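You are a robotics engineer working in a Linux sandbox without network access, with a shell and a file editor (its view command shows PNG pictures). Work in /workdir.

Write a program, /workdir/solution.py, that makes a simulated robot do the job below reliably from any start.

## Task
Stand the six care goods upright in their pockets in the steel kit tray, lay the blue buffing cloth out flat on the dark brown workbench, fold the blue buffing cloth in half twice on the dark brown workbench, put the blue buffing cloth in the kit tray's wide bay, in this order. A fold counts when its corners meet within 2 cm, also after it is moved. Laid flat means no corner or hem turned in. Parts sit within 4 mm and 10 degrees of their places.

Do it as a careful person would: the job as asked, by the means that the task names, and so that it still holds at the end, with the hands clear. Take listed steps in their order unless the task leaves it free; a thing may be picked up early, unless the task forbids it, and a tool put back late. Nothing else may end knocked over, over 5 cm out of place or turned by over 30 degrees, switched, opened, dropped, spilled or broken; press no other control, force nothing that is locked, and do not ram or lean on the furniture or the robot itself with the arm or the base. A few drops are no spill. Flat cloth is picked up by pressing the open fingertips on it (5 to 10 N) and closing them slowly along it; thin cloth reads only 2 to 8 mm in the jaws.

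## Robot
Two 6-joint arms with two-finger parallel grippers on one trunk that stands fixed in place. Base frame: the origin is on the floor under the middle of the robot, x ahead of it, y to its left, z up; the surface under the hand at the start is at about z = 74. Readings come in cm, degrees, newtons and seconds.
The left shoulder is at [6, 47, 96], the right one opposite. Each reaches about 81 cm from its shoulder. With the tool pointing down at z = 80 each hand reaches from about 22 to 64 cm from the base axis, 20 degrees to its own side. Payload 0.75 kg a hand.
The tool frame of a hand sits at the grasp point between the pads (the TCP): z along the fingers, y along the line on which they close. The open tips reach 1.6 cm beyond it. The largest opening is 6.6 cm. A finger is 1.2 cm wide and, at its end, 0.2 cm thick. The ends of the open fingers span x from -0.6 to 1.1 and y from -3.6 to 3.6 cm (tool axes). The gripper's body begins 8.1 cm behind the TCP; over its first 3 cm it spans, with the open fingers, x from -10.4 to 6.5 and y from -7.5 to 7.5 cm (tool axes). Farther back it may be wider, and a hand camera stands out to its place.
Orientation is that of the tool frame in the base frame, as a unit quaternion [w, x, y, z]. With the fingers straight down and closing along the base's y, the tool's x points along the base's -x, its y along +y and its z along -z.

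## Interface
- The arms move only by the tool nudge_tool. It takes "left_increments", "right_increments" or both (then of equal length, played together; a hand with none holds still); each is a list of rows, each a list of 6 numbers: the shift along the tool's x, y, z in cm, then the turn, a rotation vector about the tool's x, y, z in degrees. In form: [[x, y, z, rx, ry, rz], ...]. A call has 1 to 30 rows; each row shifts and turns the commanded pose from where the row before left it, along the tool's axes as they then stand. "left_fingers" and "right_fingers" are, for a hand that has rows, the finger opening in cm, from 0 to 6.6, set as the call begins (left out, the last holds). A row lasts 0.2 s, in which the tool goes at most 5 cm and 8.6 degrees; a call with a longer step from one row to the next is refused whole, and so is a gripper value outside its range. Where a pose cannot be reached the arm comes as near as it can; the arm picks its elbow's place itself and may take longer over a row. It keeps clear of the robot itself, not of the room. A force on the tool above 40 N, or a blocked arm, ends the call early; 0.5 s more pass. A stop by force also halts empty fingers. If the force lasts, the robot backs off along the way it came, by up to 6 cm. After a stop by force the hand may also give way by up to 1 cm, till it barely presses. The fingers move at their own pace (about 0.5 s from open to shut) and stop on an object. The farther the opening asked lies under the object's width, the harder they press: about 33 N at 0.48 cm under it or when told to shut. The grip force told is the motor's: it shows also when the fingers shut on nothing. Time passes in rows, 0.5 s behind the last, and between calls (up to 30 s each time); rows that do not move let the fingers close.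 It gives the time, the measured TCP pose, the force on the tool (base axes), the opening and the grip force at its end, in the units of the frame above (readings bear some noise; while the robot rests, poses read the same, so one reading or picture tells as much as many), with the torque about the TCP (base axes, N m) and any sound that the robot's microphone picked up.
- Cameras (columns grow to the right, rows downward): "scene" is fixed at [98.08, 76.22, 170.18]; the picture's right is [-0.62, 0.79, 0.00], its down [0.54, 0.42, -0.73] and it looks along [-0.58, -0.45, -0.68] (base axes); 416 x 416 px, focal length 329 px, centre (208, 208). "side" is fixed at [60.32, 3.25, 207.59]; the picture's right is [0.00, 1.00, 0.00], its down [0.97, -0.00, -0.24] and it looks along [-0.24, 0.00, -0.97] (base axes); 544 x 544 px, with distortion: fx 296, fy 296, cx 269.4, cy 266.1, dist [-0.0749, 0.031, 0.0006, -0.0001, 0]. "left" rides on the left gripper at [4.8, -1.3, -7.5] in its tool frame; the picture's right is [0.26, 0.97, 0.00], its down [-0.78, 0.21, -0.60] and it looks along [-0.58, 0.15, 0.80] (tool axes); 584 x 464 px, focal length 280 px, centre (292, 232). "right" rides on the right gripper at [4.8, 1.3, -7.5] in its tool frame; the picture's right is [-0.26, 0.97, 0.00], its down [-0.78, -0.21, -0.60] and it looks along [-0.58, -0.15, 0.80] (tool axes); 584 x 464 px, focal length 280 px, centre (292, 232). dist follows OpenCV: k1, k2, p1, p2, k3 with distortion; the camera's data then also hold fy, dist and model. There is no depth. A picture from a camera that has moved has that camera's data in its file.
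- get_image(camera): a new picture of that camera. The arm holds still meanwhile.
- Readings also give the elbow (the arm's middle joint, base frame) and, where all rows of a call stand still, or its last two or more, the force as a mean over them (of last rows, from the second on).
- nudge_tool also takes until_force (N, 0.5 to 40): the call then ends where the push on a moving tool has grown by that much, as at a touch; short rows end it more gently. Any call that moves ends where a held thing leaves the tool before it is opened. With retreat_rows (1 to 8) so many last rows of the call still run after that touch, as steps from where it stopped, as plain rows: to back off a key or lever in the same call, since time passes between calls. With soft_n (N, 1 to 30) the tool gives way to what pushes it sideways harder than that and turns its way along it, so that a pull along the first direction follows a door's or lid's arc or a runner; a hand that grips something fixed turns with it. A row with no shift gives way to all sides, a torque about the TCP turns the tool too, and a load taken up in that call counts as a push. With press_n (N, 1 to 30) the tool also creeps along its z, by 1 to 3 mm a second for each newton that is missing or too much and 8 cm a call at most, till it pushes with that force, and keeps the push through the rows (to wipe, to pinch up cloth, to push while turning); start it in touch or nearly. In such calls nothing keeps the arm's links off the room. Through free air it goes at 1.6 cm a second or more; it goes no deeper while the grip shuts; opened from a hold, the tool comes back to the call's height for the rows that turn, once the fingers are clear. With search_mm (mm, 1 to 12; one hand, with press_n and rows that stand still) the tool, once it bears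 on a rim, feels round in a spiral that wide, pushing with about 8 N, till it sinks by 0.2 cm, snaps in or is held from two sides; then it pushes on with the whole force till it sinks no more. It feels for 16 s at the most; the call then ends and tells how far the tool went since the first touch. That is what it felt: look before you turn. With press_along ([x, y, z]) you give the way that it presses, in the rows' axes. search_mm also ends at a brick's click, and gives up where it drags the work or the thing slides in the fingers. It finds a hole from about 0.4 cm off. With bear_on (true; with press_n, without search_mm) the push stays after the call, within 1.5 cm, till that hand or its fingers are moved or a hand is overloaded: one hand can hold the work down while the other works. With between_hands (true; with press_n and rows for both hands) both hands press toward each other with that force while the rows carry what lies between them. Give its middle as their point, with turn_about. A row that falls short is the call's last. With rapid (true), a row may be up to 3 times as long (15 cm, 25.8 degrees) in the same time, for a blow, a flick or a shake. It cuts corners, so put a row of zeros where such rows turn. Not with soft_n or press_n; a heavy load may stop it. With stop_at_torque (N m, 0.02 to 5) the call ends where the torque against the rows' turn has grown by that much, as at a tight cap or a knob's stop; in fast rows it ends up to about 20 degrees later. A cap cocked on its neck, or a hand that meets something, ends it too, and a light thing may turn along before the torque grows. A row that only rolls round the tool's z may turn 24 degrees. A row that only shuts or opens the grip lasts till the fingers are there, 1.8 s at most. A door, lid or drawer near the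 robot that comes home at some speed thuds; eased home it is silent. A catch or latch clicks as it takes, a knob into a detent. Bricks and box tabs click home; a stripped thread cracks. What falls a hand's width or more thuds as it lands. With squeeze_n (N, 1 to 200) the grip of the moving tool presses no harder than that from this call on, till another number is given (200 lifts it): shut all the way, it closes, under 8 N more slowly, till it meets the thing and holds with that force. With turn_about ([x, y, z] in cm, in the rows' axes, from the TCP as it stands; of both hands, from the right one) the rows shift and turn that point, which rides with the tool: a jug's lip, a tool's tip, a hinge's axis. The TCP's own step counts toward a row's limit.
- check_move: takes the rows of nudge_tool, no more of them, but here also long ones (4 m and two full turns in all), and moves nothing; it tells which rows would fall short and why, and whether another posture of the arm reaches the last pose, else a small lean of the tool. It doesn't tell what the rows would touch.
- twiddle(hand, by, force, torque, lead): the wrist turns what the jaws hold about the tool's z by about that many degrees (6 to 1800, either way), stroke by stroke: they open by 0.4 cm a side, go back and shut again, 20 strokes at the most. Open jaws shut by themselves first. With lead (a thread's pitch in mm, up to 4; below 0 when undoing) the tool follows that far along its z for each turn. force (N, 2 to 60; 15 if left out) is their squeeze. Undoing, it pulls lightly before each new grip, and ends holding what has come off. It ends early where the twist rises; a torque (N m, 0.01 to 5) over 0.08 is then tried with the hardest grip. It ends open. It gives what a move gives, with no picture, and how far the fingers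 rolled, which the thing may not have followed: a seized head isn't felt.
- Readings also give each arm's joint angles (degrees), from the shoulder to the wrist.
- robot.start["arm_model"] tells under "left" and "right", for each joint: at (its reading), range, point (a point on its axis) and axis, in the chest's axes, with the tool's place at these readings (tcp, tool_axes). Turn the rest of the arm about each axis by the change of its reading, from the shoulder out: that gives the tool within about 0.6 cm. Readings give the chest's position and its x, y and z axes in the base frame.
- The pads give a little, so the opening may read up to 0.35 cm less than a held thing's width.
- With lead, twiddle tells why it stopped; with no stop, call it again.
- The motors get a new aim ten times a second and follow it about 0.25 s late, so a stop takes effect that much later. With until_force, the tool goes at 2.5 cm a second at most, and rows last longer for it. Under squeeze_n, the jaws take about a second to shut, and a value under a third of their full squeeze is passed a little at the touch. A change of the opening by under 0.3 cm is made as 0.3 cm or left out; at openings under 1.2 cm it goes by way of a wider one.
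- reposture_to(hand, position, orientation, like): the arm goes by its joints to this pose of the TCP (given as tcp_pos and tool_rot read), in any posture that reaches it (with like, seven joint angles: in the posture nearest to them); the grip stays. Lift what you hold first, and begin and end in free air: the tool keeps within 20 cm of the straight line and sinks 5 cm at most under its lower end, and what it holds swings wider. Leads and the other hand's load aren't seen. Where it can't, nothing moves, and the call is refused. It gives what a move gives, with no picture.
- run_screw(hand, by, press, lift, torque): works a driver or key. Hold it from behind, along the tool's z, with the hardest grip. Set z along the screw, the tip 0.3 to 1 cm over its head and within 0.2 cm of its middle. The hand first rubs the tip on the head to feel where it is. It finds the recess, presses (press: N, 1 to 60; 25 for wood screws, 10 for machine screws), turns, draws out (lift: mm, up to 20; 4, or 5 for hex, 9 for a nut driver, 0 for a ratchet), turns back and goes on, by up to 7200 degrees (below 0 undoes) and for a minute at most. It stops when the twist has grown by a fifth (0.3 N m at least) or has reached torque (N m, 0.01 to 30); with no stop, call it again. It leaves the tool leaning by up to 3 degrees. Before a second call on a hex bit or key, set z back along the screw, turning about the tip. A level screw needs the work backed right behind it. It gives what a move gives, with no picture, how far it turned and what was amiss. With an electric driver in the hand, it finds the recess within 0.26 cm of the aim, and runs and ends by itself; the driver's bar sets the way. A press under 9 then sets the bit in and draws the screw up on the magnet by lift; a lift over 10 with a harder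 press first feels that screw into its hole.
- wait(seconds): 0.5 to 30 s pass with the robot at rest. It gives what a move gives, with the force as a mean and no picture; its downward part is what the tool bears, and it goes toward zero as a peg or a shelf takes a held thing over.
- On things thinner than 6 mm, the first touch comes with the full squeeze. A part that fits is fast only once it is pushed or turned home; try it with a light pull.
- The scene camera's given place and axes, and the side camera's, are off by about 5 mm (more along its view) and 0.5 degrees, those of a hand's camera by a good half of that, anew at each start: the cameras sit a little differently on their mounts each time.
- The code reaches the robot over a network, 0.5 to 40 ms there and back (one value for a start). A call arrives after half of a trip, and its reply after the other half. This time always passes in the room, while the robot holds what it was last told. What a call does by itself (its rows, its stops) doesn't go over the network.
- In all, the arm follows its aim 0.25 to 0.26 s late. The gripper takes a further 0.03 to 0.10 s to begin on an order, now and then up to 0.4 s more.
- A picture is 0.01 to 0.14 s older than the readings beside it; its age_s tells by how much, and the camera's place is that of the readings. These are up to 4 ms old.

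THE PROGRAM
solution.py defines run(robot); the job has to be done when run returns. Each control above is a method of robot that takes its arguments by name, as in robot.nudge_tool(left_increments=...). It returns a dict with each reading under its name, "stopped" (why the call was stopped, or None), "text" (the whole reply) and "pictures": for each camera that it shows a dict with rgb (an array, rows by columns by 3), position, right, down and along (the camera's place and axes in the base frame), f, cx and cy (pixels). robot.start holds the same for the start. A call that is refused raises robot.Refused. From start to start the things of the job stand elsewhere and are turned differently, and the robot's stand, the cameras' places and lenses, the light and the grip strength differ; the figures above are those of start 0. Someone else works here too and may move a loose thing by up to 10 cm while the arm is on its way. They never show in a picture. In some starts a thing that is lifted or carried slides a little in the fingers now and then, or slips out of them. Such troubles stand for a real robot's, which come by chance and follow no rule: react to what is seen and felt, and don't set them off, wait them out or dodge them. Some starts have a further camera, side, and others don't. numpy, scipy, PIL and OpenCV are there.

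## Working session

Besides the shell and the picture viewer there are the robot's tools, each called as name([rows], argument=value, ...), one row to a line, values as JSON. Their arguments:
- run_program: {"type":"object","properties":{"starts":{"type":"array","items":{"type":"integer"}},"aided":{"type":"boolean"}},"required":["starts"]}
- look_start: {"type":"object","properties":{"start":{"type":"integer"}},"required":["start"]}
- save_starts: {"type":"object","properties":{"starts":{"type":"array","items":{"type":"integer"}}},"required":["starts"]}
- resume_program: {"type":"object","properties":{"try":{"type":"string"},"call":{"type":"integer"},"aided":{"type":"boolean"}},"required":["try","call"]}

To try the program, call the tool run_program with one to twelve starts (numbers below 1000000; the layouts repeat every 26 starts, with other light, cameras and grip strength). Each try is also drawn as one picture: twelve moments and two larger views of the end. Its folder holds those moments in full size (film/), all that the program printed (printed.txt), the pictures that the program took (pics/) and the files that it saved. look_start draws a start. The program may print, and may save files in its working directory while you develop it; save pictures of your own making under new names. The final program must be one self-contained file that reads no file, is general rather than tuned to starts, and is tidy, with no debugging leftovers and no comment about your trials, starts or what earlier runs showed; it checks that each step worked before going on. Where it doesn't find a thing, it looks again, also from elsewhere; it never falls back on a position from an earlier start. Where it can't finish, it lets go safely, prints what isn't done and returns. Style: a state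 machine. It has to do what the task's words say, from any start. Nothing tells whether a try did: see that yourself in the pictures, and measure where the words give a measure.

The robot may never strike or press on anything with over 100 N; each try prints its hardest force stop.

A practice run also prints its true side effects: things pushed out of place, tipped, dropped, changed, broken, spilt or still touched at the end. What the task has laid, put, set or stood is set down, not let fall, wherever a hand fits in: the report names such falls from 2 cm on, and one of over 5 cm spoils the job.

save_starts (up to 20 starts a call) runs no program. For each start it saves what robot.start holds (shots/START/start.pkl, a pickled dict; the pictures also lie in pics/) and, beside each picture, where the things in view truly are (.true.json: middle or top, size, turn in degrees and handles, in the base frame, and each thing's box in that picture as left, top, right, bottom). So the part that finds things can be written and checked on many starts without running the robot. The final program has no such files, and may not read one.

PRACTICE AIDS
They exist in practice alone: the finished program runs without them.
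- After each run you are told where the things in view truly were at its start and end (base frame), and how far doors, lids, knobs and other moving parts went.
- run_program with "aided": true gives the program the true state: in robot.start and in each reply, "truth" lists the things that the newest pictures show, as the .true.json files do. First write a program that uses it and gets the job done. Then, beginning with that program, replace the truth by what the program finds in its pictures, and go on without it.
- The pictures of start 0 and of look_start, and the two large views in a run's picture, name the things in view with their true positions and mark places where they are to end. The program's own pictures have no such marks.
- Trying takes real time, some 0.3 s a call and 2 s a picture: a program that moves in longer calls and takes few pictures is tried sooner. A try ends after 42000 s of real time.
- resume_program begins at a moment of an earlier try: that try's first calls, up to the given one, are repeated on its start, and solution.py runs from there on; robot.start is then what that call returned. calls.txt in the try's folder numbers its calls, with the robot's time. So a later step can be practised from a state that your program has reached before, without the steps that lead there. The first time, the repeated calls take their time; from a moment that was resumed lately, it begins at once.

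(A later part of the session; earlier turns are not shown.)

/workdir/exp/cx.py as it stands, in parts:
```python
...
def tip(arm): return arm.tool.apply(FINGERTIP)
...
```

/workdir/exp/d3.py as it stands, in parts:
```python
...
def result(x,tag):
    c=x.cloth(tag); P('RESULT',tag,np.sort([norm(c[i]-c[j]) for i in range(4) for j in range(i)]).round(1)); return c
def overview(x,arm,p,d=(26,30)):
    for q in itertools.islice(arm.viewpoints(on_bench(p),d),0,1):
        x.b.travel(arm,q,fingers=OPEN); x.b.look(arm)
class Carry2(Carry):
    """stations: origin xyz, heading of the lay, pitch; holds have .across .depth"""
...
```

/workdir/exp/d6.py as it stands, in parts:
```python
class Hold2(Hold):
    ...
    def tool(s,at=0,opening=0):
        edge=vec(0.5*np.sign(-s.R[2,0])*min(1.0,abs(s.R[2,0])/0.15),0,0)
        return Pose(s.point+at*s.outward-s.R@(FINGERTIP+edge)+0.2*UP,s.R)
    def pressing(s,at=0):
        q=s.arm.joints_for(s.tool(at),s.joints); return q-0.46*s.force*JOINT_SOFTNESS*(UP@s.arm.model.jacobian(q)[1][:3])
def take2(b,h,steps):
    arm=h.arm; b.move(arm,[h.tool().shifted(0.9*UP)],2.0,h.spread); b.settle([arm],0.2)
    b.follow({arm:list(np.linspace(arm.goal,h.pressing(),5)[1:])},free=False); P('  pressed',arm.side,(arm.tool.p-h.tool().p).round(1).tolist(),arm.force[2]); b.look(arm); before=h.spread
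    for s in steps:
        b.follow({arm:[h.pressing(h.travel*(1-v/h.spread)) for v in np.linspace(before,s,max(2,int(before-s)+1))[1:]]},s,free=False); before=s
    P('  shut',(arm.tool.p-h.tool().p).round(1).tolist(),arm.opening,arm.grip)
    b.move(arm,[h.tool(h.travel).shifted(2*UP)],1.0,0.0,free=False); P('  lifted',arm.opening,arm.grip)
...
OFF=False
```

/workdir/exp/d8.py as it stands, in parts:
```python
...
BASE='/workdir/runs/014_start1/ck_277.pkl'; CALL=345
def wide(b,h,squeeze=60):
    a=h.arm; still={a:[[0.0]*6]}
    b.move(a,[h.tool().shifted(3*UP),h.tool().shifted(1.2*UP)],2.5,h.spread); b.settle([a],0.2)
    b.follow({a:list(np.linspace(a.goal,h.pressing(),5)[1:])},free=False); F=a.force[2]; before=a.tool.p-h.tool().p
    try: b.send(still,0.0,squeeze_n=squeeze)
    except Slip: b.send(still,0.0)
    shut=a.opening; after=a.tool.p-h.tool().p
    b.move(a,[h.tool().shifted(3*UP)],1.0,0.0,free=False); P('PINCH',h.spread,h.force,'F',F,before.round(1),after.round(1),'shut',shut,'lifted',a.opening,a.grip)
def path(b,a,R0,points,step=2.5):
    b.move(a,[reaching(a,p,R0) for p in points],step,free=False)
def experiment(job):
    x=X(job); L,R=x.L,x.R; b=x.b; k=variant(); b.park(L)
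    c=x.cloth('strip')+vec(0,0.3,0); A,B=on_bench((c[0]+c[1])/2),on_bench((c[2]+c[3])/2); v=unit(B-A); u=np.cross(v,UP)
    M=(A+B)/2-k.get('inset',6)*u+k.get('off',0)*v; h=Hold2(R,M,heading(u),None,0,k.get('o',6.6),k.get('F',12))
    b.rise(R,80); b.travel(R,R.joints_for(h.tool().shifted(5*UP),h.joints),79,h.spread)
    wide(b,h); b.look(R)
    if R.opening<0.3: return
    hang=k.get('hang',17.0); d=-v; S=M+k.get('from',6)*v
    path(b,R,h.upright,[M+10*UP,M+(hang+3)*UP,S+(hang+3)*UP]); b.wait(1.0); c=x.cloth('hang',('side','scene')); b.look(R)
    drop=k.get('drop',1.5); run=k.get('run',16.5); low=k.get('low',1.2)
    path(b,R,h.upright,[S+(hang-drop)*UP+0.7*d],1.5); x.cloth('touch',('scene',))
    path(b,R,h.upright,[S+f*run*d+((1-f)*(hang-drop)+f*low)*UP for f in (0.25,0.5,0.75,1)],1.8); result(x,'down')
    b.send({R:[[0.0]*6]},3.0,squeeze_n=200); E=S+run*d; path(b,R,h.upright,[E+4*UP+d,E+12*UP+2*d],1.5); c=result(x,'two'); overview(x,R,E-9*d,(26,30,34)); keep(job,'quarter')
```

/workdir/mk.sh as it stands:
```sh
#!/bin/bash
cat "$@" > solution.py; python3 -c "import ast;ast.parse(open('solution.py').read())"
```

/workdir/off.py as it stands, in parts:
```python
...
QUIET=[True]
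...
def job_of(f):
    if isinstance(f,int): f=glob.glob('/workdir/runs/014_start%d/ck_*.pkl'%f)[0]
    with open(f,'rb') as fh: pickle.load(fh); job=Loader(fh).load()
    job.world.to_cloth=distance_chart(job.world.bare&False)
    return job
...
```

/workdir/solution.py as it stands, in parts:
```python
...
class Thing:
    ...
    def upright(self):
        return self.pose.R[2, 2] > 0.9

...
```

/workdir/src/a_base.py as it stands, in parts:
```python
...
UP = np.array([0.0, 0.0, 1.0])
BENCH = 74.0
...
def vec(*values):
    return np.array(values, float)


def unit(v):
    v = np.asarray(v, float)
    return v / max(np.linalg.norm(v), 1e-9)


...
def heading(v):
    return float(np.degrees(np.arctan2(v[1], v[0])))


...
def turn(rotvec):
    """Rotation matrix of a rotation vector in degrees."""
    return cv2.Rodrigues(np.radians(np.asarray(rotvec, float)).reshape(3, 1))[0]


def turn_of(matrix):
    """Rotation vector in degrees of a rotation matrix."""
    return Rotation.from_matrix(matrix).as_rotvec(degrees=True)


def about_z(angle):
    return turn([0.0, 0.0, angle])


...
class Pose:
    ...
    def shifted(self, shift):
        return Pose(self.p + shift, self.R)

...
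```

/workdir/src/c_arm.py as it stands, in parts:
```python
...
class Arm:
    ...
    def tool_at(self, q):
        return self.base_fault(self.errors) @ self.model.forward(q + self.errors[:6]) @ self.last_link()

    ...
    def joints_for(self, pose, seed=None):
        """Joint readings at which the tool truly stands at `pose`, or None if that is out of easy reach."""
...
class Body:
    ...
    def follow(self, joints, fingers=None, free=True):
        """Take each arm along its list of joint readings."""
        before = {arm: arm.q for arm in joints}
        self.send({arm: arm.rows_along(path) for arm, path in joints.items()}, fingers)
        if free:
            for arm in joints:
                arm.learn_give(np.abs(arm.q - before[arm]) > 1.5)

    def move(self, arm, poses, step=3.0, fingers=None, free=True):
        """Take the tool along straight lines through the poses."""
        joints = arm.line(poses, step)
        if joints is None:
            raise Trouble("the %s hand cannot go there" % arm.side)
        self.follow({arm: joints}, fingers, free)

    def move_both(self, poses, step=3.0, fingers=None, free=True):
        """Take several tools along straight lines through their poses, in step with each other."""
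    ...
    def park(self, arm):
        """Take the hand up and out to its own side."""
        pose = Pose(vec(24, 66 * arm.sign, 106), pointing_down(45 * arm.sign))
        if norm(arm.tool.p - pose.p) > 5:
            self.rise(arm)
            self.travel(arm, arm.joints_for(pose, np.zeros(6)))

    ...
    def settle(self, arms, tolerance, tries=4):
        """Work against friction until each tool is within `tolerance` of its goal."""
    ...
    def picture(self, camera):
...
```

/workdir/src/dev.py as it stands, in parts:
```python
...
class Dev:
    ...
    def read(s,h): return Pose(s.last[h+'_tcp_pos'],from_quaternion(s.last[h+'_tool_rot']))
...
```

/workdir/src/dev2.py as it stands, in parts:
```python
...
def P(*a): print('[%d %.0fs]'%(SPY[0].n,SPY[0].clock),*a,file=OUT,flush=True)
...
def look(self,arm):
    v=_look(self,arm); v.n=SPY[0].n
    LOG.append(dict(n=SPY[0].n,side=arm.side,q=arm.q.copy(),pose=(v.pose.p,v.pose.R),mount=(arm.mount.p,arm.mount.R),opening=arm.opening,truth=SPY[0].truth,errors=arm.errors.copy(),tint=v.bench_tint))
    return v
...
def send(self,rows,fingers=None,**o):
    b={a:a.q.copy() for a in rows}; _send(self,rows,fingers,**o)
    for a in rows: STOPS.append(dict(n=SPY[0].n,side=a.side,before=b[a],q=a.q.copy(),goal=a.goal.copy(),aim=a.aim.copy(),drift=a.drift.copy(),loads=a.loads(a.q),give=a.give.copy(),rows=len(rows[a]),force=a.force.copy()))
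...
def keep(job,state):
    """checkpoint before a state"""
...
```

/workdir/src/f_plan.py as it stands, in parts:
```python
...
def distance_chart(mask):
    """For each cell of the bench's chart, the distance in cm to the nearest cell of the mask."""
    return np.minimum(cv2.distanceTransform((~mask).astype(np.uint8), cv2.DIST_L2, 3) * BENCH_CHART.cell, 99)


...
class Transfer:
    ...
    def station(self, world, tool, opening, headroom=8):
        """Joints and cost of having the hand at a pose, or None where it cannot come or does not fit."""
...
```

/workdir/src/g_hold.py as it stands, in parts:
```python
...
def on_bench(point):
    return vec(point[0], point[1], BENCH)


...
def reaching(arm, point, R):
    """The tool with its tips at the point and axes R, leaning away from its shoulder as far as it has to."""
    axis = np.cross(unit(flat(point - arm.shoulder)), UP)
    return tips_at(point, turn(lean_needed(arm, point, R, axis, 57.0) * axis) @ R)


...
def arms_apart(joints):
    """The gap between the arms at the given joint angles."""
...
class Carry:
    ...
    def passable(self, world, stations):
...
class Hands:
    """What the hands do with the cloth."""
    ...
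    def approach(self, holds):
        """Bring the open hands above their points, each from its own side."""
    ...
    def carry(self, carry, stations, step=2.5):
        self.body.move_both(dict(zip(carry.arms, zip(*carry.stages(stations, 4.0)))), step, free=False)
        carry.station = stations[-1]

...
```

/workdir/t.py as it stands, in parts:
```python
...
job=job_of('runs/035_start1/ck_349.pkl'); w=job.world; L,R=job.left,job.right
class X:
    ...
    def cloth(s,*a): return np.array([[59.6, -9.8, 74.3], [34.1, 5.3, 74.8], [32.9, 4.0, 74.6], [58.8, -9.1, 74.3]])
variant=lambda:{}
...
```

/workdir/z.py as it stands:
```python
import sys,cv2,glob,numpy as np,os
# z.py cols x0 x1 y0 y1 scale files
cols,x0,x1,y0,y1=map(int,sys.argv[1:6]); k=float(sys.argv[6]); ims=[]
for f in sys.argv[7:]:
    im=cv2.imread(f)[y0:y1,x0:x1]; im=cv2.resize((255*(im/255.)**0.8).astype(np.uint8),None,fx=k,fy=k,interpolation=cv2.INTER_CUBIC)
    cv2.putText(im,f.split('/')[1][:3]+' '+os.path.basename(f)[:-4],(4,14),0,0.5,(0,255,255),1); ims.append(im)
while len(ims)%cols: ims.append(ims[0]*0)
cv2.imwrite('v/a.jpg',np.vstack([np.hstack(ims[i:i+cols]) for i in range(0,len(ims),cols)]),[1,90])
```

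View /workdir/v/a.jpg

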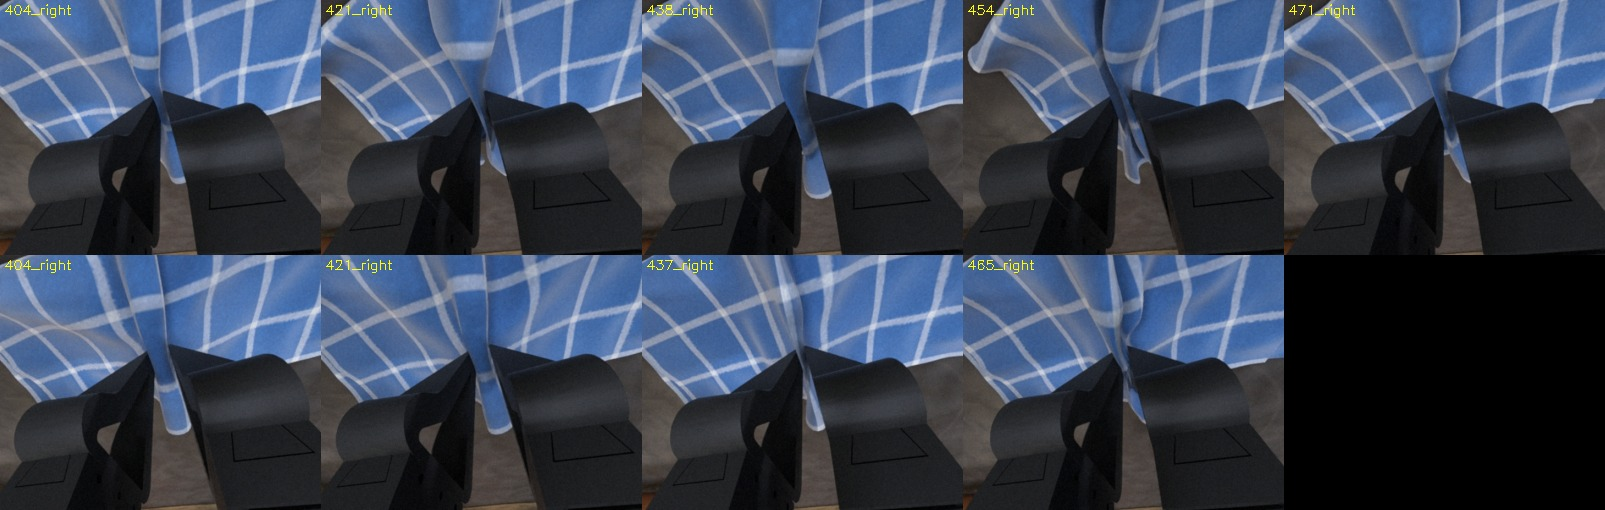

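```bash
cd /workdir && python3 - <<'E'
s=open('exp/d8.py').read()
a=s.index('def wide'); b=s.index('def path')
s=s[:a]+'''def wide(b,h,o1=2.6,up=0.9,sq=200):
    a=h.arm; still={a:[[0.0]*6]}
    b.move(a,[h.tool().shifted(3*UP),h.tool().shifted(1.2*UP)],2.5,h.spread); b.settle([a],0.2)
    b.follow({a:list(np.linspace(a.goal,h.pressing(),5)[1:])},free=False); F=a.force[2]; before=a.tool.p-h.tool().p
    b.send(still,o1,squeeze_n=200); b.move(a,[h.tool().shifted(up*UP)],1.0,free=False); b.send(still,0.0,squeeze_n=sq)
    shut=a.opening; after=a.tool.p-h.tool().p
    b.move(a,[h.tool().shifted(3*UP)],1.0,0.0,free=False); P('PINCH',h.spread,h.force,'F',F,before.round(1),after.round(1),'shut',shut,'lifted',a.opening,a.grip)
'''+s[b:]
s=s.replace("k.get('F',12)","k.get('F',6)").replace("wide(b,h);","wide(b,h,k.get('o1',2.6),k.get('up',0.9));").replace("    if R.opening<0.3: return\n","").replace("k.get('drop',1.5)","k.get('drop',0)").replace("k.get('run',16.5)","k.get('run',20)").replace("hang=k.get('hang',17.0)","hang=k.get('hang',18.0)")
s=s.replace("c=result(x,'two');","c=result(x,'two'); P('ALONG',((c-c.mean(0))@v).round(1),'ACROSS',((c-c.mean(0))@u).round(1));")
open('exp/d8.py','w').write(s)
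E
cat > variants.txt <<'E'
inset=6
inset=7,o1=2.2,run=22
inset=5,o1=3.0,up=1.1,run=18
E
cat > two.py <<'E'
import cv2,glob,sys,numpy as np
rows=[]
for r in sys.argv[1:]:
    fs=sorted(glob.glob(f'runs/{r}_start*/pics/*.png'),key=lambda f:int(f.split('/')[-1].split('_')[0]))
    sc=[f for f in fs if 'scene' in f][-2:]; h=[f for f in fs if 'right' in f or 'left' in f][-2:]
    rows.append(np.hstack([cv2.resize(cv2.imread(f)[100:230,90:220],(260,260),interpolation=cv2.INTER_CUBIC) for f in sc]+[cv2.resize(cv2.imread(f),(328,260)) for f in h]))
cv2.imwrite('v/a.jpg',np.vstack(rows))
E
./mk.sh src/[a-h]_*.py src/dev2.py exp/cx.py exp/d3.py exp/d6.py exp/d8.py
```

```text
(no output)
```

resume_program(try="026_start1", call=345, aided=true)

```text
start 1: the program ran to its end; ended at 478 s after 27 calls; force stops 0; side effects: none; picture: runs/061_start1/film.png
truly, at the start (base frame, cm): steel kit tray middle [37.1, 32.0, 75.4], turned -91.0 degrees; polish bottle middle [59.5, 35.2, 78.4], turned -171.0 degrees; wax jar middle [62.9, 8.6, 76.0], turned -174.0 degrees; buffing bar middle [72.6, 32.4, 77.1], turned -46.0 degrees; buffing bar middle [60.2, 19.6, 77.1], turned 83.0 degrees; scouring block middle [75.7, 38.5, 76.3], turned 22.0 degrees; hand brush middle [60.2, 27.6, 76.5], turned -128.0 degrees; blue buffing cloth middle [47.2, -7.3, 76.7], its own corners [[48.4, -13.6, 74.2], [57.3, -13.3, 74.1], [50.3, -12.5, 79.3], [38.9, 1.7, 74.1]], 17% lying open; dark brown workbench top [60.0, -30.5, 74.0], turned -90.0 degrees; kit tray's wide bay top [37.0, 28.5, 74.4], turned -91.0 degrees
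truly, at the end (base frame, cm): steel kit tray middle [37.2, 31.9, 75.4], turned -92.0 degrees; polish bottle middle [28.0, 41.8, 78.8], turned -169.0 degrees; wax jar middle [33.4, 41.6, 76.4], turned -125.0 degrees; buffing bar middle [38.8, 43.3, 77.5], turned -92.0 degrees; buffing bar middle [38.7, 39.5, 77.5], turned 89.0 degrees; scouring block middle [42.9, 41.4, 76.7], turned 88.0 degrees; hand brush middle [47.3, 41.2, 76.9], turned -92.0 degrees; blue buffing cloth middle [39.3, -9.7, 74.9], its own corners [[47.4, -3.4, 74.5], [43.6, -2.6, 74.1], [45.2, 0.6, 74.4], [45.0, 1.1, 74.3]], 25% lying open; dark brown workbench top [60.0, -30.5, 74.0], turned -90.0 degrees; kit tray's wide bay top [37.1, 28.4, 74.4], turned -92.0 degrees; washer middle [70.8, -34.7, 76.0], turned -90.0 degrees; sleeve nut middle [72.8, -32.5, 76.3], turned 36.0 degrees
```

resume_program(try="026_start1", call=345, aided=true)

```text
start 1: the program ran to its end; ended at 478 s after 27 calls; force stops 0; side effects: none; picture: runs/062_start1/film.png
truly, at the start (base frame, cm): steel kit tray middle [37.1, 32.0, 75.4], turned -91.0 degrees; polish bottle middle [59.5, 35.2, 78.4], turned -171.0 degrees; wax jar middle [62.9, 8.6, 76.0], turned -174.0 degrees; buffing bar middle [72.6, 32.4, 77.1], turned -46.0 degrees; buffing bar middle [60.2, 19.6, 77.1], turned 83.0 degrees; scouring block middle [75.7, 38.5, 76.3], turned 22.0 degrees; hand brush middle [60.2, 27.6, 76.5], turned -128.0 degrees; blue buffing cloth middle [47.2, -7.3, 76.7], its own corners [[48.4, -13.6, 74.2], [57.3, -13.3, 74.1], [50.3, -12.5, 79.3], [38.9, 1.7, 74.1]], 17% lying open; dark brown workbench top [60.0, -30.5, 74.0], turned -90.0 degrees; kit tray's wide bay top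 [37.0, 28.5, 74.4], turned -91.0 degrees
truly, at the end (base frame, cm): steel kit tray middle [37.2, 31.9, 75.4], turned -92.0 degrees; polish bottle middle [28.0, 41.8, 78.8], turned -169.0 degrees; wax jar middle [33.4, 41.6, 76.4], turned -125.0 degrees; buffing bar middle [38.8, 43.3, 77.5], turned -92.0 degrees; buffing bar middle [38.7, 39.5, 77.5], turned 89.0 degrees; scouring block middle [42.9, 41.4, 76.7], turned 88.0 degrees; hand brush middle [47.3, 41.2, 76.9], turned -92.0 degrees; blue buffing cloth middle [39.5, -12.8, 74.6], its own corners [[46.4, -4.6, 74.1], [43.3, -2.5, 74.1], [45.8, -2.4, 74.6], [45.4, -2.4, 74.7]], 25% lying open; dark brown workbench top [60.0, -30.5, 74.0], turned -90.0 degrees; kit tray's wide bay top [37.1, 28.4, 74.4], turned -92.0 degrees; washer middle [70.8, -34.7, 76.0], turned -90.0 degrees; sleeve nut middle [72.8, -32.5, 76.3], turned 36.0 degrees
```

resume_program(try="026_start1", call=345, aided=true)

```text
start 1: the program ran to its end; ended at 479 s after 27 calls; force stops 0; side effects: none; picture: runs/063_start1/film.png
truly, at the start (base frame, cm): steel kit tray middle [37.1, 32.0, 75.4], turned -91.0 degrees; polish bottle middle [59.5, 35.2, 78.4], turned -171.0 degrees; wax jar middle [62.9, 8.6, 76.0], turned -174.0 degrees; buffing bar middle [72.6, 32.4, 77.1], turned -46.0 degrees; buffing bar middle [60.2, 19.6, 77.1], turned 83.0 degrees; scouring block middle [75.7, 38.5, 76.3], turned 22.0 degrees; hand brush middle [60.2, 27.6, 76.5], turned -128.0 degrees; blue buffing cloth middle [47.2, -7.3, 76.7], its own corners [[48.4, -13.6, 74.2], [57.3, -13.3, 74.1], [50.3, -12.5, 79.3], [38.9, 1.7, 74.1]], 17% lying open; dark brown workbench top [60.0, -30.5, 74.0],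 turned -90.0 degrees; kit tray's wide bay top [37.0, 28.5, 74.4], turned -91.0 degrees
truly, at the end (base frame, cm): steel kit tray middle [37.2, 31.9, 75.4], turned -92.0 degrees; polish bottle middle [28.0, 41.8, 78.8], turned -169.0 degrees; wax jar middle [33.4, 41.6, 76.4], turned -125.0 degrees; buffing bar middle [38.8, 43.3, 77.5], turned -92.0 degrees; buffing bar middle [38.7, 39.5, 77.5], turned 89.0 degrees; scouring block middle [42.9, 41.4, 76.7], turned 88.0 degrees; hand brush middle [47.3, 41.2, 76.9], turned -92.0 degrees; blue buffing cloth middle [39.8, -7.8, 74.7], its own corners [[50.3, -3.8, 74.3], [46.7, 1.6, 74.1], [45.8, 1.9, 75.2], [45.8, 2.2, 75.5]], 27% lying open; dark brown workbench top [60.0, -30.5, 74.0], turned -90.0 degrees; kit tray's wide bay top [37.1, 28.4, 74.4], turned -92.0 degrees; washer middle [70.8, -34.7, 76.0], turned -90.0 degrees
```

```bash
cd /workdir && grep -h -E 'VAR|PINCH|hang|touch|RESULT two|ALONG|STOP|Error' runs/06[123]_start1/out.txt | cut -c1-150; python3 two.py 061 062 063
```

```text
[348 449s] VARIANT inset=6
[357 463s] PINCH 6.6 6 F 5.5 [ 0.  -0.2 -0. ] [0.1 0.  0.7] shut 0.28 lifted 0.28 32.9
[362 467s] hang open 0.08 top 97.1 [[47.6, -0.8, 80.2], [46.3, 0.5, 77.1], [47.3, 3.0, 77.6], [46.9, 3.2, 77.6]] sides [3.6, 2.7, 0.4, 4.8] diag 4.6 2
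[365 469s] touch open 0.08 top 94.0 [[47.6, -1.0, 76.8], [46.0, 0.4, 74.2], [46.1, 3.0, 74.2], [45.8, 3.2, 74.2]] sides [3.4, 2.6, 0.4, 5.3] diag 5.0 
[370 476s] RESULT two [0.5 3.6 3.9 4.  4.6 5.1]
[370 476s] ALONG [-2.5 -1.4  1.7  2.2] ACROSS [ 1.9 -1.8  0.  -0.2]
[348 449s] VARIANT inset=7,o1=2.2,run=22
[357 464s] PINCH 6.6 6 F 10.1 [ 0.  -0.2 -0.1] [-0.   0.1  0.7] shut 0.29 lifted 0.29 33.0
[362 468s] hang open 0.07 top 98.0 [[46.1, -1.1, 79.2], [44.1, 0.4, 77.0], [47.5, 1.9, 78.9], [47.4, 2.4, 79.8]] sides [3.3, 4.2, 1.0, 3.8] diag 3.3 4
[365 470s] touch open 0.07 top 94.8 [[46.2, -1.3, 76.0], [43.8, -0.2, 74.1], [47.2, 1.4, 75.6], [47.0, 1.7, 76.4]] sides [3.3, 4.0, 0.9, 3.1] diag 2.9
[370 476s] RESULT two [0.4 2.2 2.3 2.5 2.6 3.7]
[370 476s] ALONG [-1.7  0.6  0.5  0.6] ACROSS [ 1.1 -1.9  0.6  0.2]
[348 449s] VARIANT inset=5,o1=3.0,up=1.1,run=18
[357 464s] PINCH 6.6 6 F 6.9 [-0.  -0.2 -0. ] [ 0. -0.  1.] shut 0.32 lifted 0.31 33.6
[362 468s] hang open 0.07 top 96.7 [[47.6, 4.8, 79.5], [47.8, 2.7, 76.9], [47.1, 4.4, 77.1], [47.2, 4.4, 77.8]] sides [3.3, 1.8, 0.7, 1.8] diag 2.5 2.
[365 470s] touch open 0.08 top 93.6 [[47.9, 2.4, 76.2], [47.0, 0.5, 74.1], [46.2, 2.2, 74.1], [46.1, 2.5, 74.7]] sides [3.0, 1.9, 0.7, 2.3] diag 2.7 2
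[370 477s] RESULT two [0.4 1.5 1.8 6.5 7.3 7.6]
[370 477s] ALONG [-4.5  1.2  1.5  1.8] ACROSS [ 2.9 -0.4 -1.3 -1.2]
```

View /workdir/v/a.jpg

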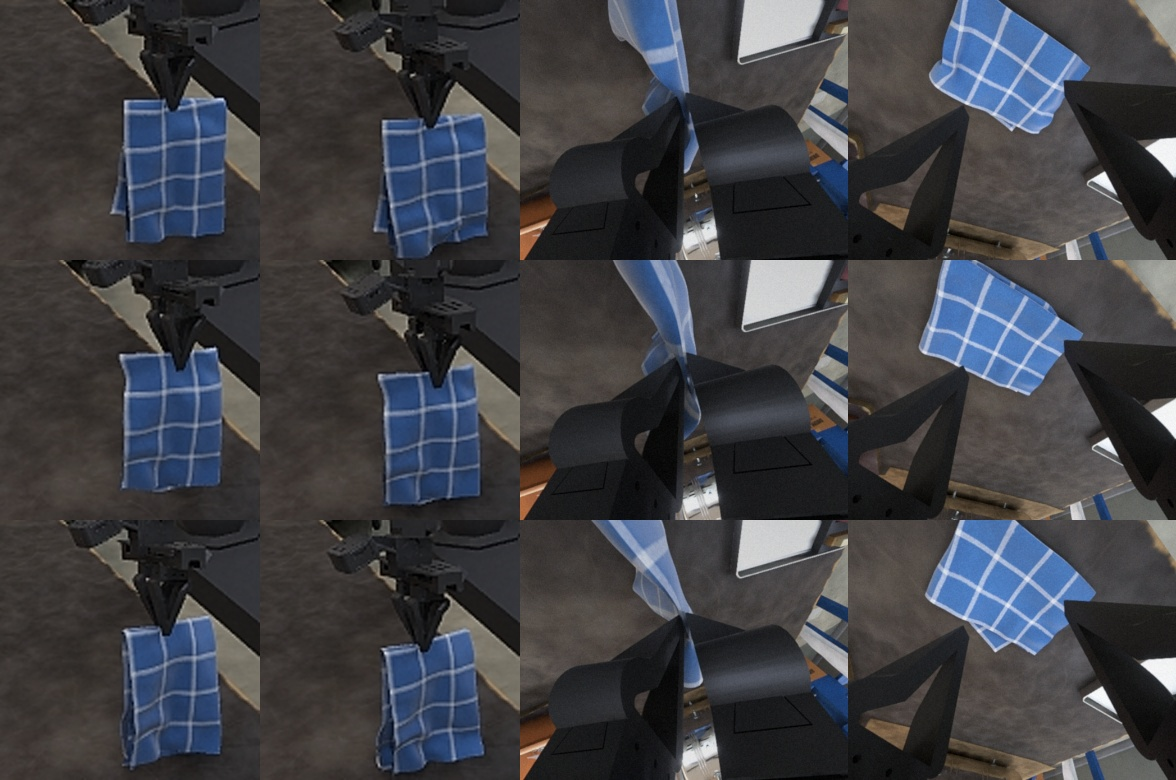

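```bash
cd /workdir && python3 z.py 2 170 440 130 380 3.2 runs/054_start1/pics/435_left.png runs/054_start1/pics/436_right.png runs/059_start1/pics/454_right.png $(ls runs/061_start1/pics/*_right.png | sort -t/ -k4 -V | tail -3 | head -1)
```

```text
(no output)
```

View /workdir/v/a.jpg

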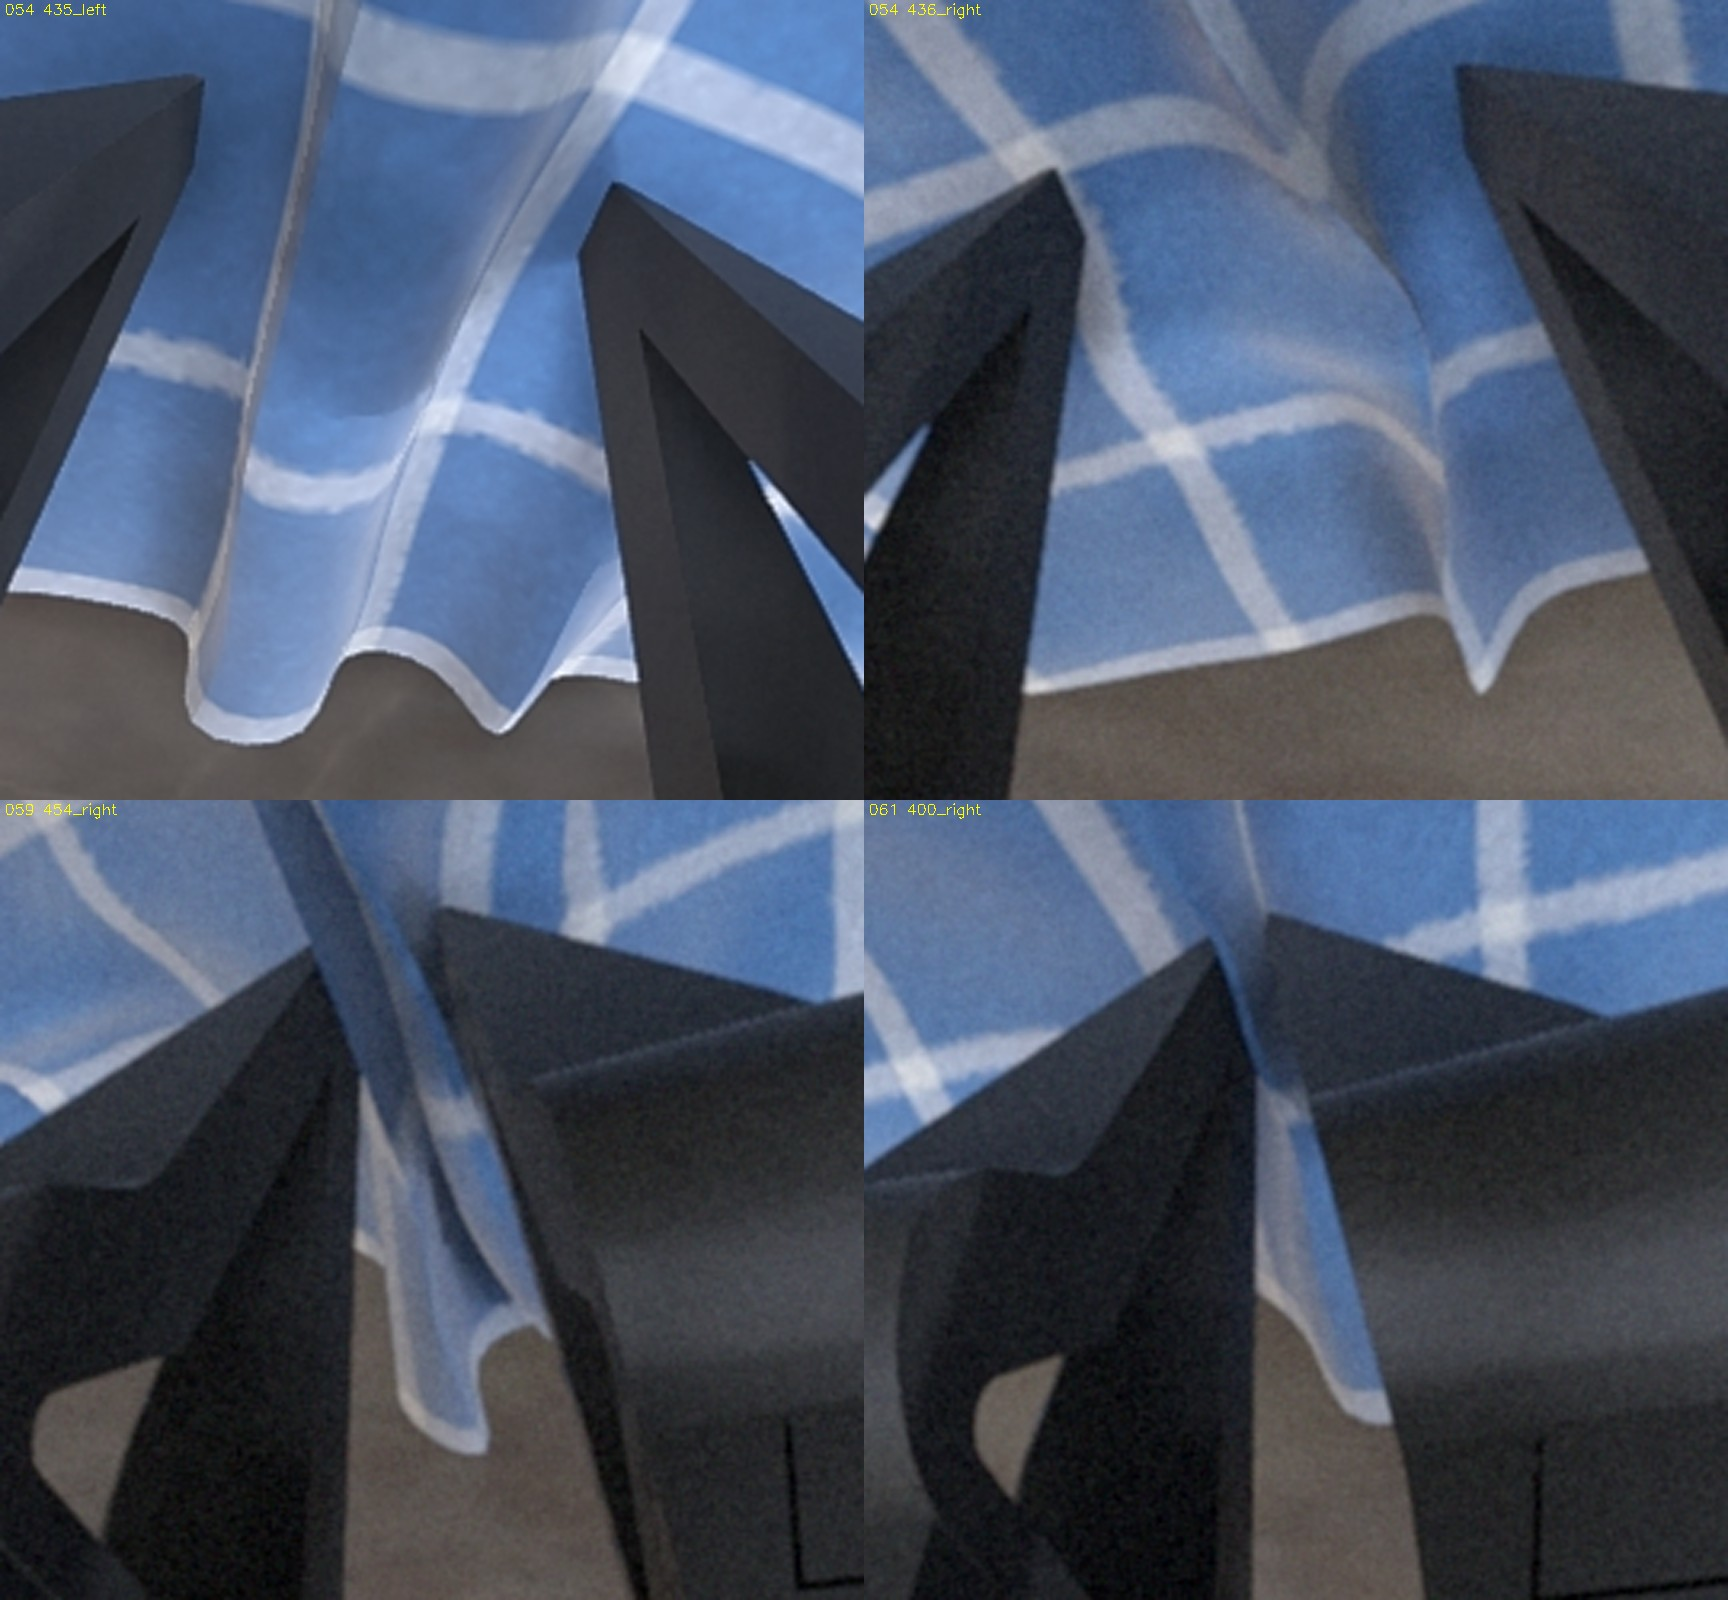

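```bash
cd /workdir
cat > exp/e7.py <<'E'
np.set_printoptions(legacy='1.25')
BASE='/workdir/runs/014_start1/ck_277.pkl'; CALL=345
class Carry3(Carry):
    """stations: left tip xyz, share of the final turn"""
    def poses(s,st):
        return [reaching(h.arm,st[:3]+h.offset,turn(st[3]/100*h.flip)@about_z(st[3]/100*h.yaw)@h.level) for h in s.holds]
    stages=Carry2.stages
def experiment(job):
    x=X(job); L,R=x.L,x.R; b=x.b; w=job.world; w.to_cloth=distance_chart(w.bare&False); H=Hands(b); k=variant()
    c=x.cloth('strip')+vec(0,0.3,0); B,A=on_bench((c[0]+c[1])/2),on_bench((c[2]+c[3])/2); t=unit(B-A); n=np.cross(t,UP); S=A+14.3*n; d=unit(-t-n); D=k.get('D',1.4)
    hs=[Hold2(L,A-D*d,heading(d)+f,None,0,k.get('o',5.5),5) for f in (0,180)]
    for h in hs: h.R=turn(k.get('tilt',15)*np.cross(UP,d))@h.upright; h.joints=L.joints_for(h.tool(),np.zeros(6)); h.level=h.R
    js=[Hold2(R,S-1.0*n+2.0*t,heading(t)+f+a,None,ti,4.0,6) for f in (0,180) for a in (0,-20,20) for ti in (0,30)]
    for j in js: j.level=j.R
    pairs=sorted([(-min(ap,3)+i*0.01+m*0.01,i,m) for i,h in enumerate(hs) for m,j in enumerate(js) if h.joints is not None and j.joints is not None for ap in [arms_apart({L:h.joints,R:j.joints})] if ap>1.5])
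    half=19.0; G=A-D*d; back=k.get('back',4.0)
    for _,i,m in pairs:
        h,j=hs[i],js[m]; h.offset=vec(0,0,0); j.offset=j.point-h.point-k.get('slack',0.3)*n
        h.yaw,j.yaw=k.get('yaw',0),0; h.flip=k.get('flip',0)*np.cross(t,UP); j.flip=15*np.cross(t,UP)
        C=Carry3([h,j]); st=[vec(*(G+5*UP),0),vec(*(G+back*t+(half-2)*UP),30)]
        end=[vec(*(G+(back+8)*t+14*UP),60),vec(*(G+(back+20)*t+1.5*UP),100)]
        if C.passable(w,st+end): break
    else:
        P('none passable',len(pairs)); return
    P('plan',h.lean,j.lean,h.joints.round(),j.joints.round())
    if OFF: return
    H.approach(C.holds); take2(b,h,(0.0,)); b.look(L); take2(b,j,(0,))
    H.carry(C,st); c=x.cloth('up',('side','scene'))+vec(0,0.3,0); b.look(L); b.look(R)
    B=on_bench((c[0]+c[1])/2); goal=B-k.get('short',0.5)*t+k.get('inw',1.0)*n; start=C.station[:3]; low=k.get('low',1.5); bulge=k.get('bulge',0.6); way=[]
    for f in np.linspace(0,1,7)[1:]:
        a=f*(1-bulge)+bulge*np.sin(f*np.pi/2); z=(1-f)*(1-bulge)+bulge*np.cos(f*np.pi/2)
        way.append(vec(*(start+a*(goal-start))[:2],BENCH+low+z*(start[2]-BENCH-low),30+70*f))
    H.carry(C,way,1.8); b.settle(C.arms,0.3,2); P('  tips',tip(L).round(1),'goal',goal.round(1)); result(x,'down'); b.picture('scene'); b.look(L)
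    b.send({a:[[0.0]*6] for a in C.arms},3.5); result(x,'open'); b.look(L)
    b.move_both({a:[a.tool_at(a.goal).shifted(-3*a.tool.R[:,2]),a.tool_at(a.goal).shifted(-6*a.tool.R[:,2]+5*UP)] for a in C.arms},1.5,free=False)
    c=result(x,'two'); P('ALONG',((c-c.mean(0))@t).round(1),'ACROSS',((c-c.mean(0))@n).round(1)); b.park(L); overview(x,R,goal-9*t+7*n,(26,30,34)); keep(job,'quarter')
E
cat > variants.txt <<'E'
yaw=0
E
./mk.sh src/[a-h]_*.py src/dev2.py exp/cx.py exp/d3.py exp/d6.py exp/e7.py; cat t.py; cat off.py
```

```text
exec(open('off.py').read()); QUIET[0]=False
job=job_of('runs/035_start1/ck_349.pkl'); w=job.world; L,R=job.left,job.right
class X:
    def __init__(s,job): s.L,s.R,s.b=job.left,job.right,s
    def rise(s,*a): pass
    def send(s,*a,**k): pass
    def cloth(s,*a): return np.array([[59.6, -9.8, 74.3], [34.1, 5.3, 74.8], [32.9, 4.0, 74.6], [58.8, -9.1, 74.3]])
variant=lambda:{}
exec(open('exp/d3.py').read()); exec(open('exp/d6.py').read()); OFF=True
experiment(job)
# offline harness: load a job checkpoint with the current sources
import sys,pickle,glob,os,time
for _f in sorted(glob.glob('/workdir/src/[a-z]_*.py')): exec(compile(open(_f).read(),_f,'exec'))
np.set_printoptions(linewidth=200,suppress=True,precision=2,legacy='1.25')
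QUIET=[True]
def P(*a):
    if not QUIET[0]: print(*a)
class Loader(pickle.Unpickler):
    def persistent_load(s,p): return globals()[p[1]] if p[0]=='cls' else None if p[0]=='robot' else KINDS[p[1]]
def job_of(f):
    if isinstance(f,int): f=glob.glob('/workdir/runs/014_start%d/ck_*.pkl'%f)[0]
    with open(f,'rb') as fh: pickle.load(fh); job=Loader(fh).load()
    job.world.to_cloth=distance_chart(job.world.bare&False)
    return job
def save(f,rgb): cv2.imwrite('v/'+f,np.ascontiguousarray(rgb[:,:,::-1]),[cv2.IMWRITE_JPEG_QUALITY,92])
```

```bash
cd /workdir && cat > t.py <<'E'
exec(open('off.py').read()); QUIET[0]=False
job=job_of(1); w=job.world; L,R=job.left,job.right
class X:
    def __init__(s,job): s.L,s.R,s.b=job.left,job.right,s
    def cloth(s,*a): return np.array([[46.6, -23.5, 74.1], [46.0, -23.6, 74.1], [43.5, 15.9, 74.6], [44.1, 15.7, 74.5]])
variant=lambda:eval('dict(%s)'%sys.argv[1])
exec(open('exp/d3.py').read()); exec(open('exp/d6.py').read()); exec(open('exp/e7.py').read()); OFF=True
experiment(job)
E
python3 t.py "" | cut -c1-150 | tail -8;python3 t.py "yaw=-90" | cut -c1-150 | tail -3; python3 t.py "yaw=90" | cut -c1-150 | tail -3
```

```text
none passable 0
none passable 0
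none passable 0
```

```bash
cd /workdir && cat > t2.py <<'E'
exec(open('t.py').read().split('variant=')[0]); exec(open('exp/d3.py').read()); exec(open('exp/d6.py').read())
c=X(job).cloth(); B,A=on_bench((c[0]+c[1])/2),on_bench((c[2]+c[3])/2); t=unit(B-A); n=np.cross(t,UP); S=A+14.3*n; d=unit(-t-n); print(t,n,S)
for tilt in (0,15,30):
  for f in (0,180):
    h=Hold2(L,A-1.4*d,heading(d)+f,None,0,5.5,5); h.R=turn(tilt*np.cross(UP,d))@h.upright; h.joints=L.joints_for(h.tool(),np.zeros(6))
    js=[Hold2(R,S-1.0*n+2.0*t,heading(t)+g+a,None,ti,4.0,6) for g in (0,180) for a in (0,-20,20) for ti in (0,35)]
    print(tilt,f,h.R[:,2],h.joints,[None if j.joints is None or h.joints is None else round(arms_apart({L:h.joints,R:j.joints}),1) for j in js])
print([j.lean for j in js])
E
python3 t2.py
```

```text
[ 0.06 -1.    0.  ] [-1.   -0.06  0.  ] [29.53 14.89 74.  ]
0 0 [ 0.  0. -1.] [40.68 43.51 83.47 -1.28 52.11 87.97] [0.5, 0.4, None, 0.7, 0.4, 0.4, 0.6, 0.4, 0.3, 0.2, 0.5, 0.5]
0 180 [ 0.  0. -1.] [ 41.68  43.54  83.41  -1.87  52.07 -90.67] [0.3, 0.5, None, 0.3, 0.4, 0.4, 0.3, 0.5, 0.1, 0.3, 0.2, 0.2]
15 0 [-0.17 -0.19 -0.97] [34.78 44.85 82.39 16.84 54.99 71.45] [0.4, 0.8, None, 2.6, 0.4, 0.4, 0.2, 0.5, 0.2, 0.5, 0.3, 0.3]
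15 180 [-0.17 -0.19 -0.97] [  35.74   44.48   82.62   16.37   54.68 -107.32] [0.4, 0.6, None, 0.5, 0.3, 0.3, 0.2, 0.6, 0.4, 0.5, 0.2, 0.2]
30 0 [-0.33 -0.38 -0.87] [28.87 48.81 79.21 31.86 62.51 58.01] [1.7, 3.3, None, 5.5, 1.8, 1.8, 0.8, 2.1, 0.6, 3.1, 1.9, 1.9]
30 180 [-0.33 -0.38 -0.87] [  29.71   48.06   79.75   31.62   62.02 -121.05] [0.5, 0.6, None, 2.6, 0.6, 0.6, 0.5, 0.6, 0.3, 0.8, 0.5, 0.5]
[24.0, 35, 21.0, 35, 36.0, 36.0, 26.0, 35, 23.0, 35, 38.0, 38.0]
```

```bash
cd /workdir && for v in "tilt=25" "tilt=25,yaw=-45" "tilt=25,yaw=45" "tilt=25,yaw=90"; do python3 t.py $v | cut -c1-150 | tail -3; done
```

```text
   not apart [31.52  4.34 90.83]
none passable 1
   not apart [32.02 -3.54 85.23]
none passable 1
   not apart [31.19  9.58 88.27]
none passable 1
   not apart [31.11 10.88 84.24]
none passable 1
```

```bash
cd /workdir && sed -i "s/j.flip=15\*np.cross(t,UP)/j.flip=k.get('jflip',15)*np.cross(t,UP)/; s/h.yaw,j.yaw=k.get('yaw',0),0/h.yaw,j.yaw=k.get('yaw',0),k.get('jyaw',0)/" exp/e7.py; python3 - <<'E'
exec(open('/workdir/off.py').read())
print(turn(20*np.cross(vec(0,-1,0),UP))@vec(0,0,-1))
E
for v in "tilt=30" "tilt=30,flip=15,jflip=-15" "tilt=30,flip=0,jflip=-25" "tilt=30,yaw=-45,flip=0,jflip=-25" "tilt=30,yaw=45,flip=0,jflip=-25" "tilt=30,yaw=90,flip=0,jflip=-25"; do python3 t.py $v | cut -c1-150 | tail -2; done
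```

```text
[ 0.   -0.34 -0.94]
   not apart [31.31  5.01 91.1 ]
none passable 7
   no joints left [44.79 -7.32 75.33] None
none passable 7
   no room left [44.78 -7.57 76.37] [-1.81  8.92 27.47 17.27 33.58 99.3 ]
none passable 7
   no room left [44.8  -7.82 76.66] [ 0.26 10.53 29.03 19.28 31.17 99.3 ]
none passable 7
   no joints right [ 32.37 -11.76  76.72] None
none passable 7
   not apart [31.6   0.44 89.39]
none passable 7
```

```bash
cd /workdir && python3 - <<'E'
s=open('exp/e7.py').read()
s=s.replace("@about_z(st[3]/100*h.yaw)@h.level)","@about_z(st[3]/100*h.yaw)@turn(st[3]/100*turn_of(h.upright@h.level.T))@h.level)")
open('exp/e7.py','w').write(s)
E
for v in "tilt=30,flip=20,jflip=-35" "tilt=30,yaw=-45,flip=20,jflip=-35" "tilt=30,yaw=45,flip=20,jflip=-35" "tilt=30,yaw=90,flip=20,jflip=-35" "tilt=30,yaw=-90,flip=20,jflip=-35" ; do python3 t.py $v | cut -c1-150 | tail -1; done
```

```text
plan 0 40.0 [29. 49. 80. 32. 62. 58.] [ 59.  67.  47.  38.  52. 103.]
none passable 7
none passable 7
none passable 7
none passable 7
```

```bash
cd /workdir && echo "tilt=30,flip=20,jflip=-35" > variants.txt; ./mk.sh src/[a-h]_*.py src/dev2.py exp/cx.py exp/d3.py exp/d6.py exp/e7.py
```

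```text
(no output)
```

resume_program(try="026_start1", call=345, aided=true)

```text
start 1: the program ran to its end; ended at 478 s after 28 calls; force stops 0; side effects: ck cloth is still touched; picture: runs/064_start1/film.png
truly, at the start (base frame, cm): steel kit tray middle [37.1, 32.0, 75.4], turned -91.0 degrees; polish bottle middle [59.5, 35.2, 78.4], turned -171.0 degrees; wax jar middle [62.9, 8.6, 76.0], turned -174.0 degrees; buffing bar middle [72.6, 32.4, 77.1], turned -46.0 degrees; buffing bar middle [60.2, 19.6, 77.1], turned 83.0 degrees; scouring block middle [75.7, 38.5, 76.3], turned 22.0 degrees; hand brush middle [60.2, 27.6, 76.5], turned -128.0 degrees; blue buffing cloth middle [47.2, -7.3, 76.7], its own corners [[48.4, -13.6, 74.2], [57.3, -13.3, 74.1], [50.3, -12.5, 79.3], [38.9, 1.7, 74.1]], 17% lying open; dark brown workbench top [60.0, -30.5, 74.0], turned -90.0 degrees; kit tray's wide bay top [37.0, 28.5, 74.4], turned -91.0 degrees
truly, at the end (base frame, cm): steel kit tray middle [37.2, 31.9, 75.4], turned -92.0 degrees; polish bottle middle [28.0, 41.8, 78.8], turned -169.0 degrees; wax jar middle [33.4, 41.6, 76.4], turned -125.0 degrees; buffing bar middle [38.8, 43.3, 77.5], turned -92.0 degrees; buffing bar middle [38.7, 39.5, 77.5], turned 89.0 degrees; scouring block middle [42.9, 41.4, 76.7], turned 88.0 degrees; hand brush middle [47.3, 41.2, 76.9], turned -92.0 degrees; blue buffing cloth middle [36.2, -2.8, 78.5], its own corners [[47.1, -18.3, 74.1], [46.6, -18.6, 74.1], [28.5, 12.4, 77.8], [35.9, 13.5, 82.0]], 35% lying open; dark brown workbench top [60.0, -30.5, 74.0], turned -90.0 degrees; kit tray's wide bay top [37.1, 28.5, 74.4], turned -92.0 degrees
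EXC
```

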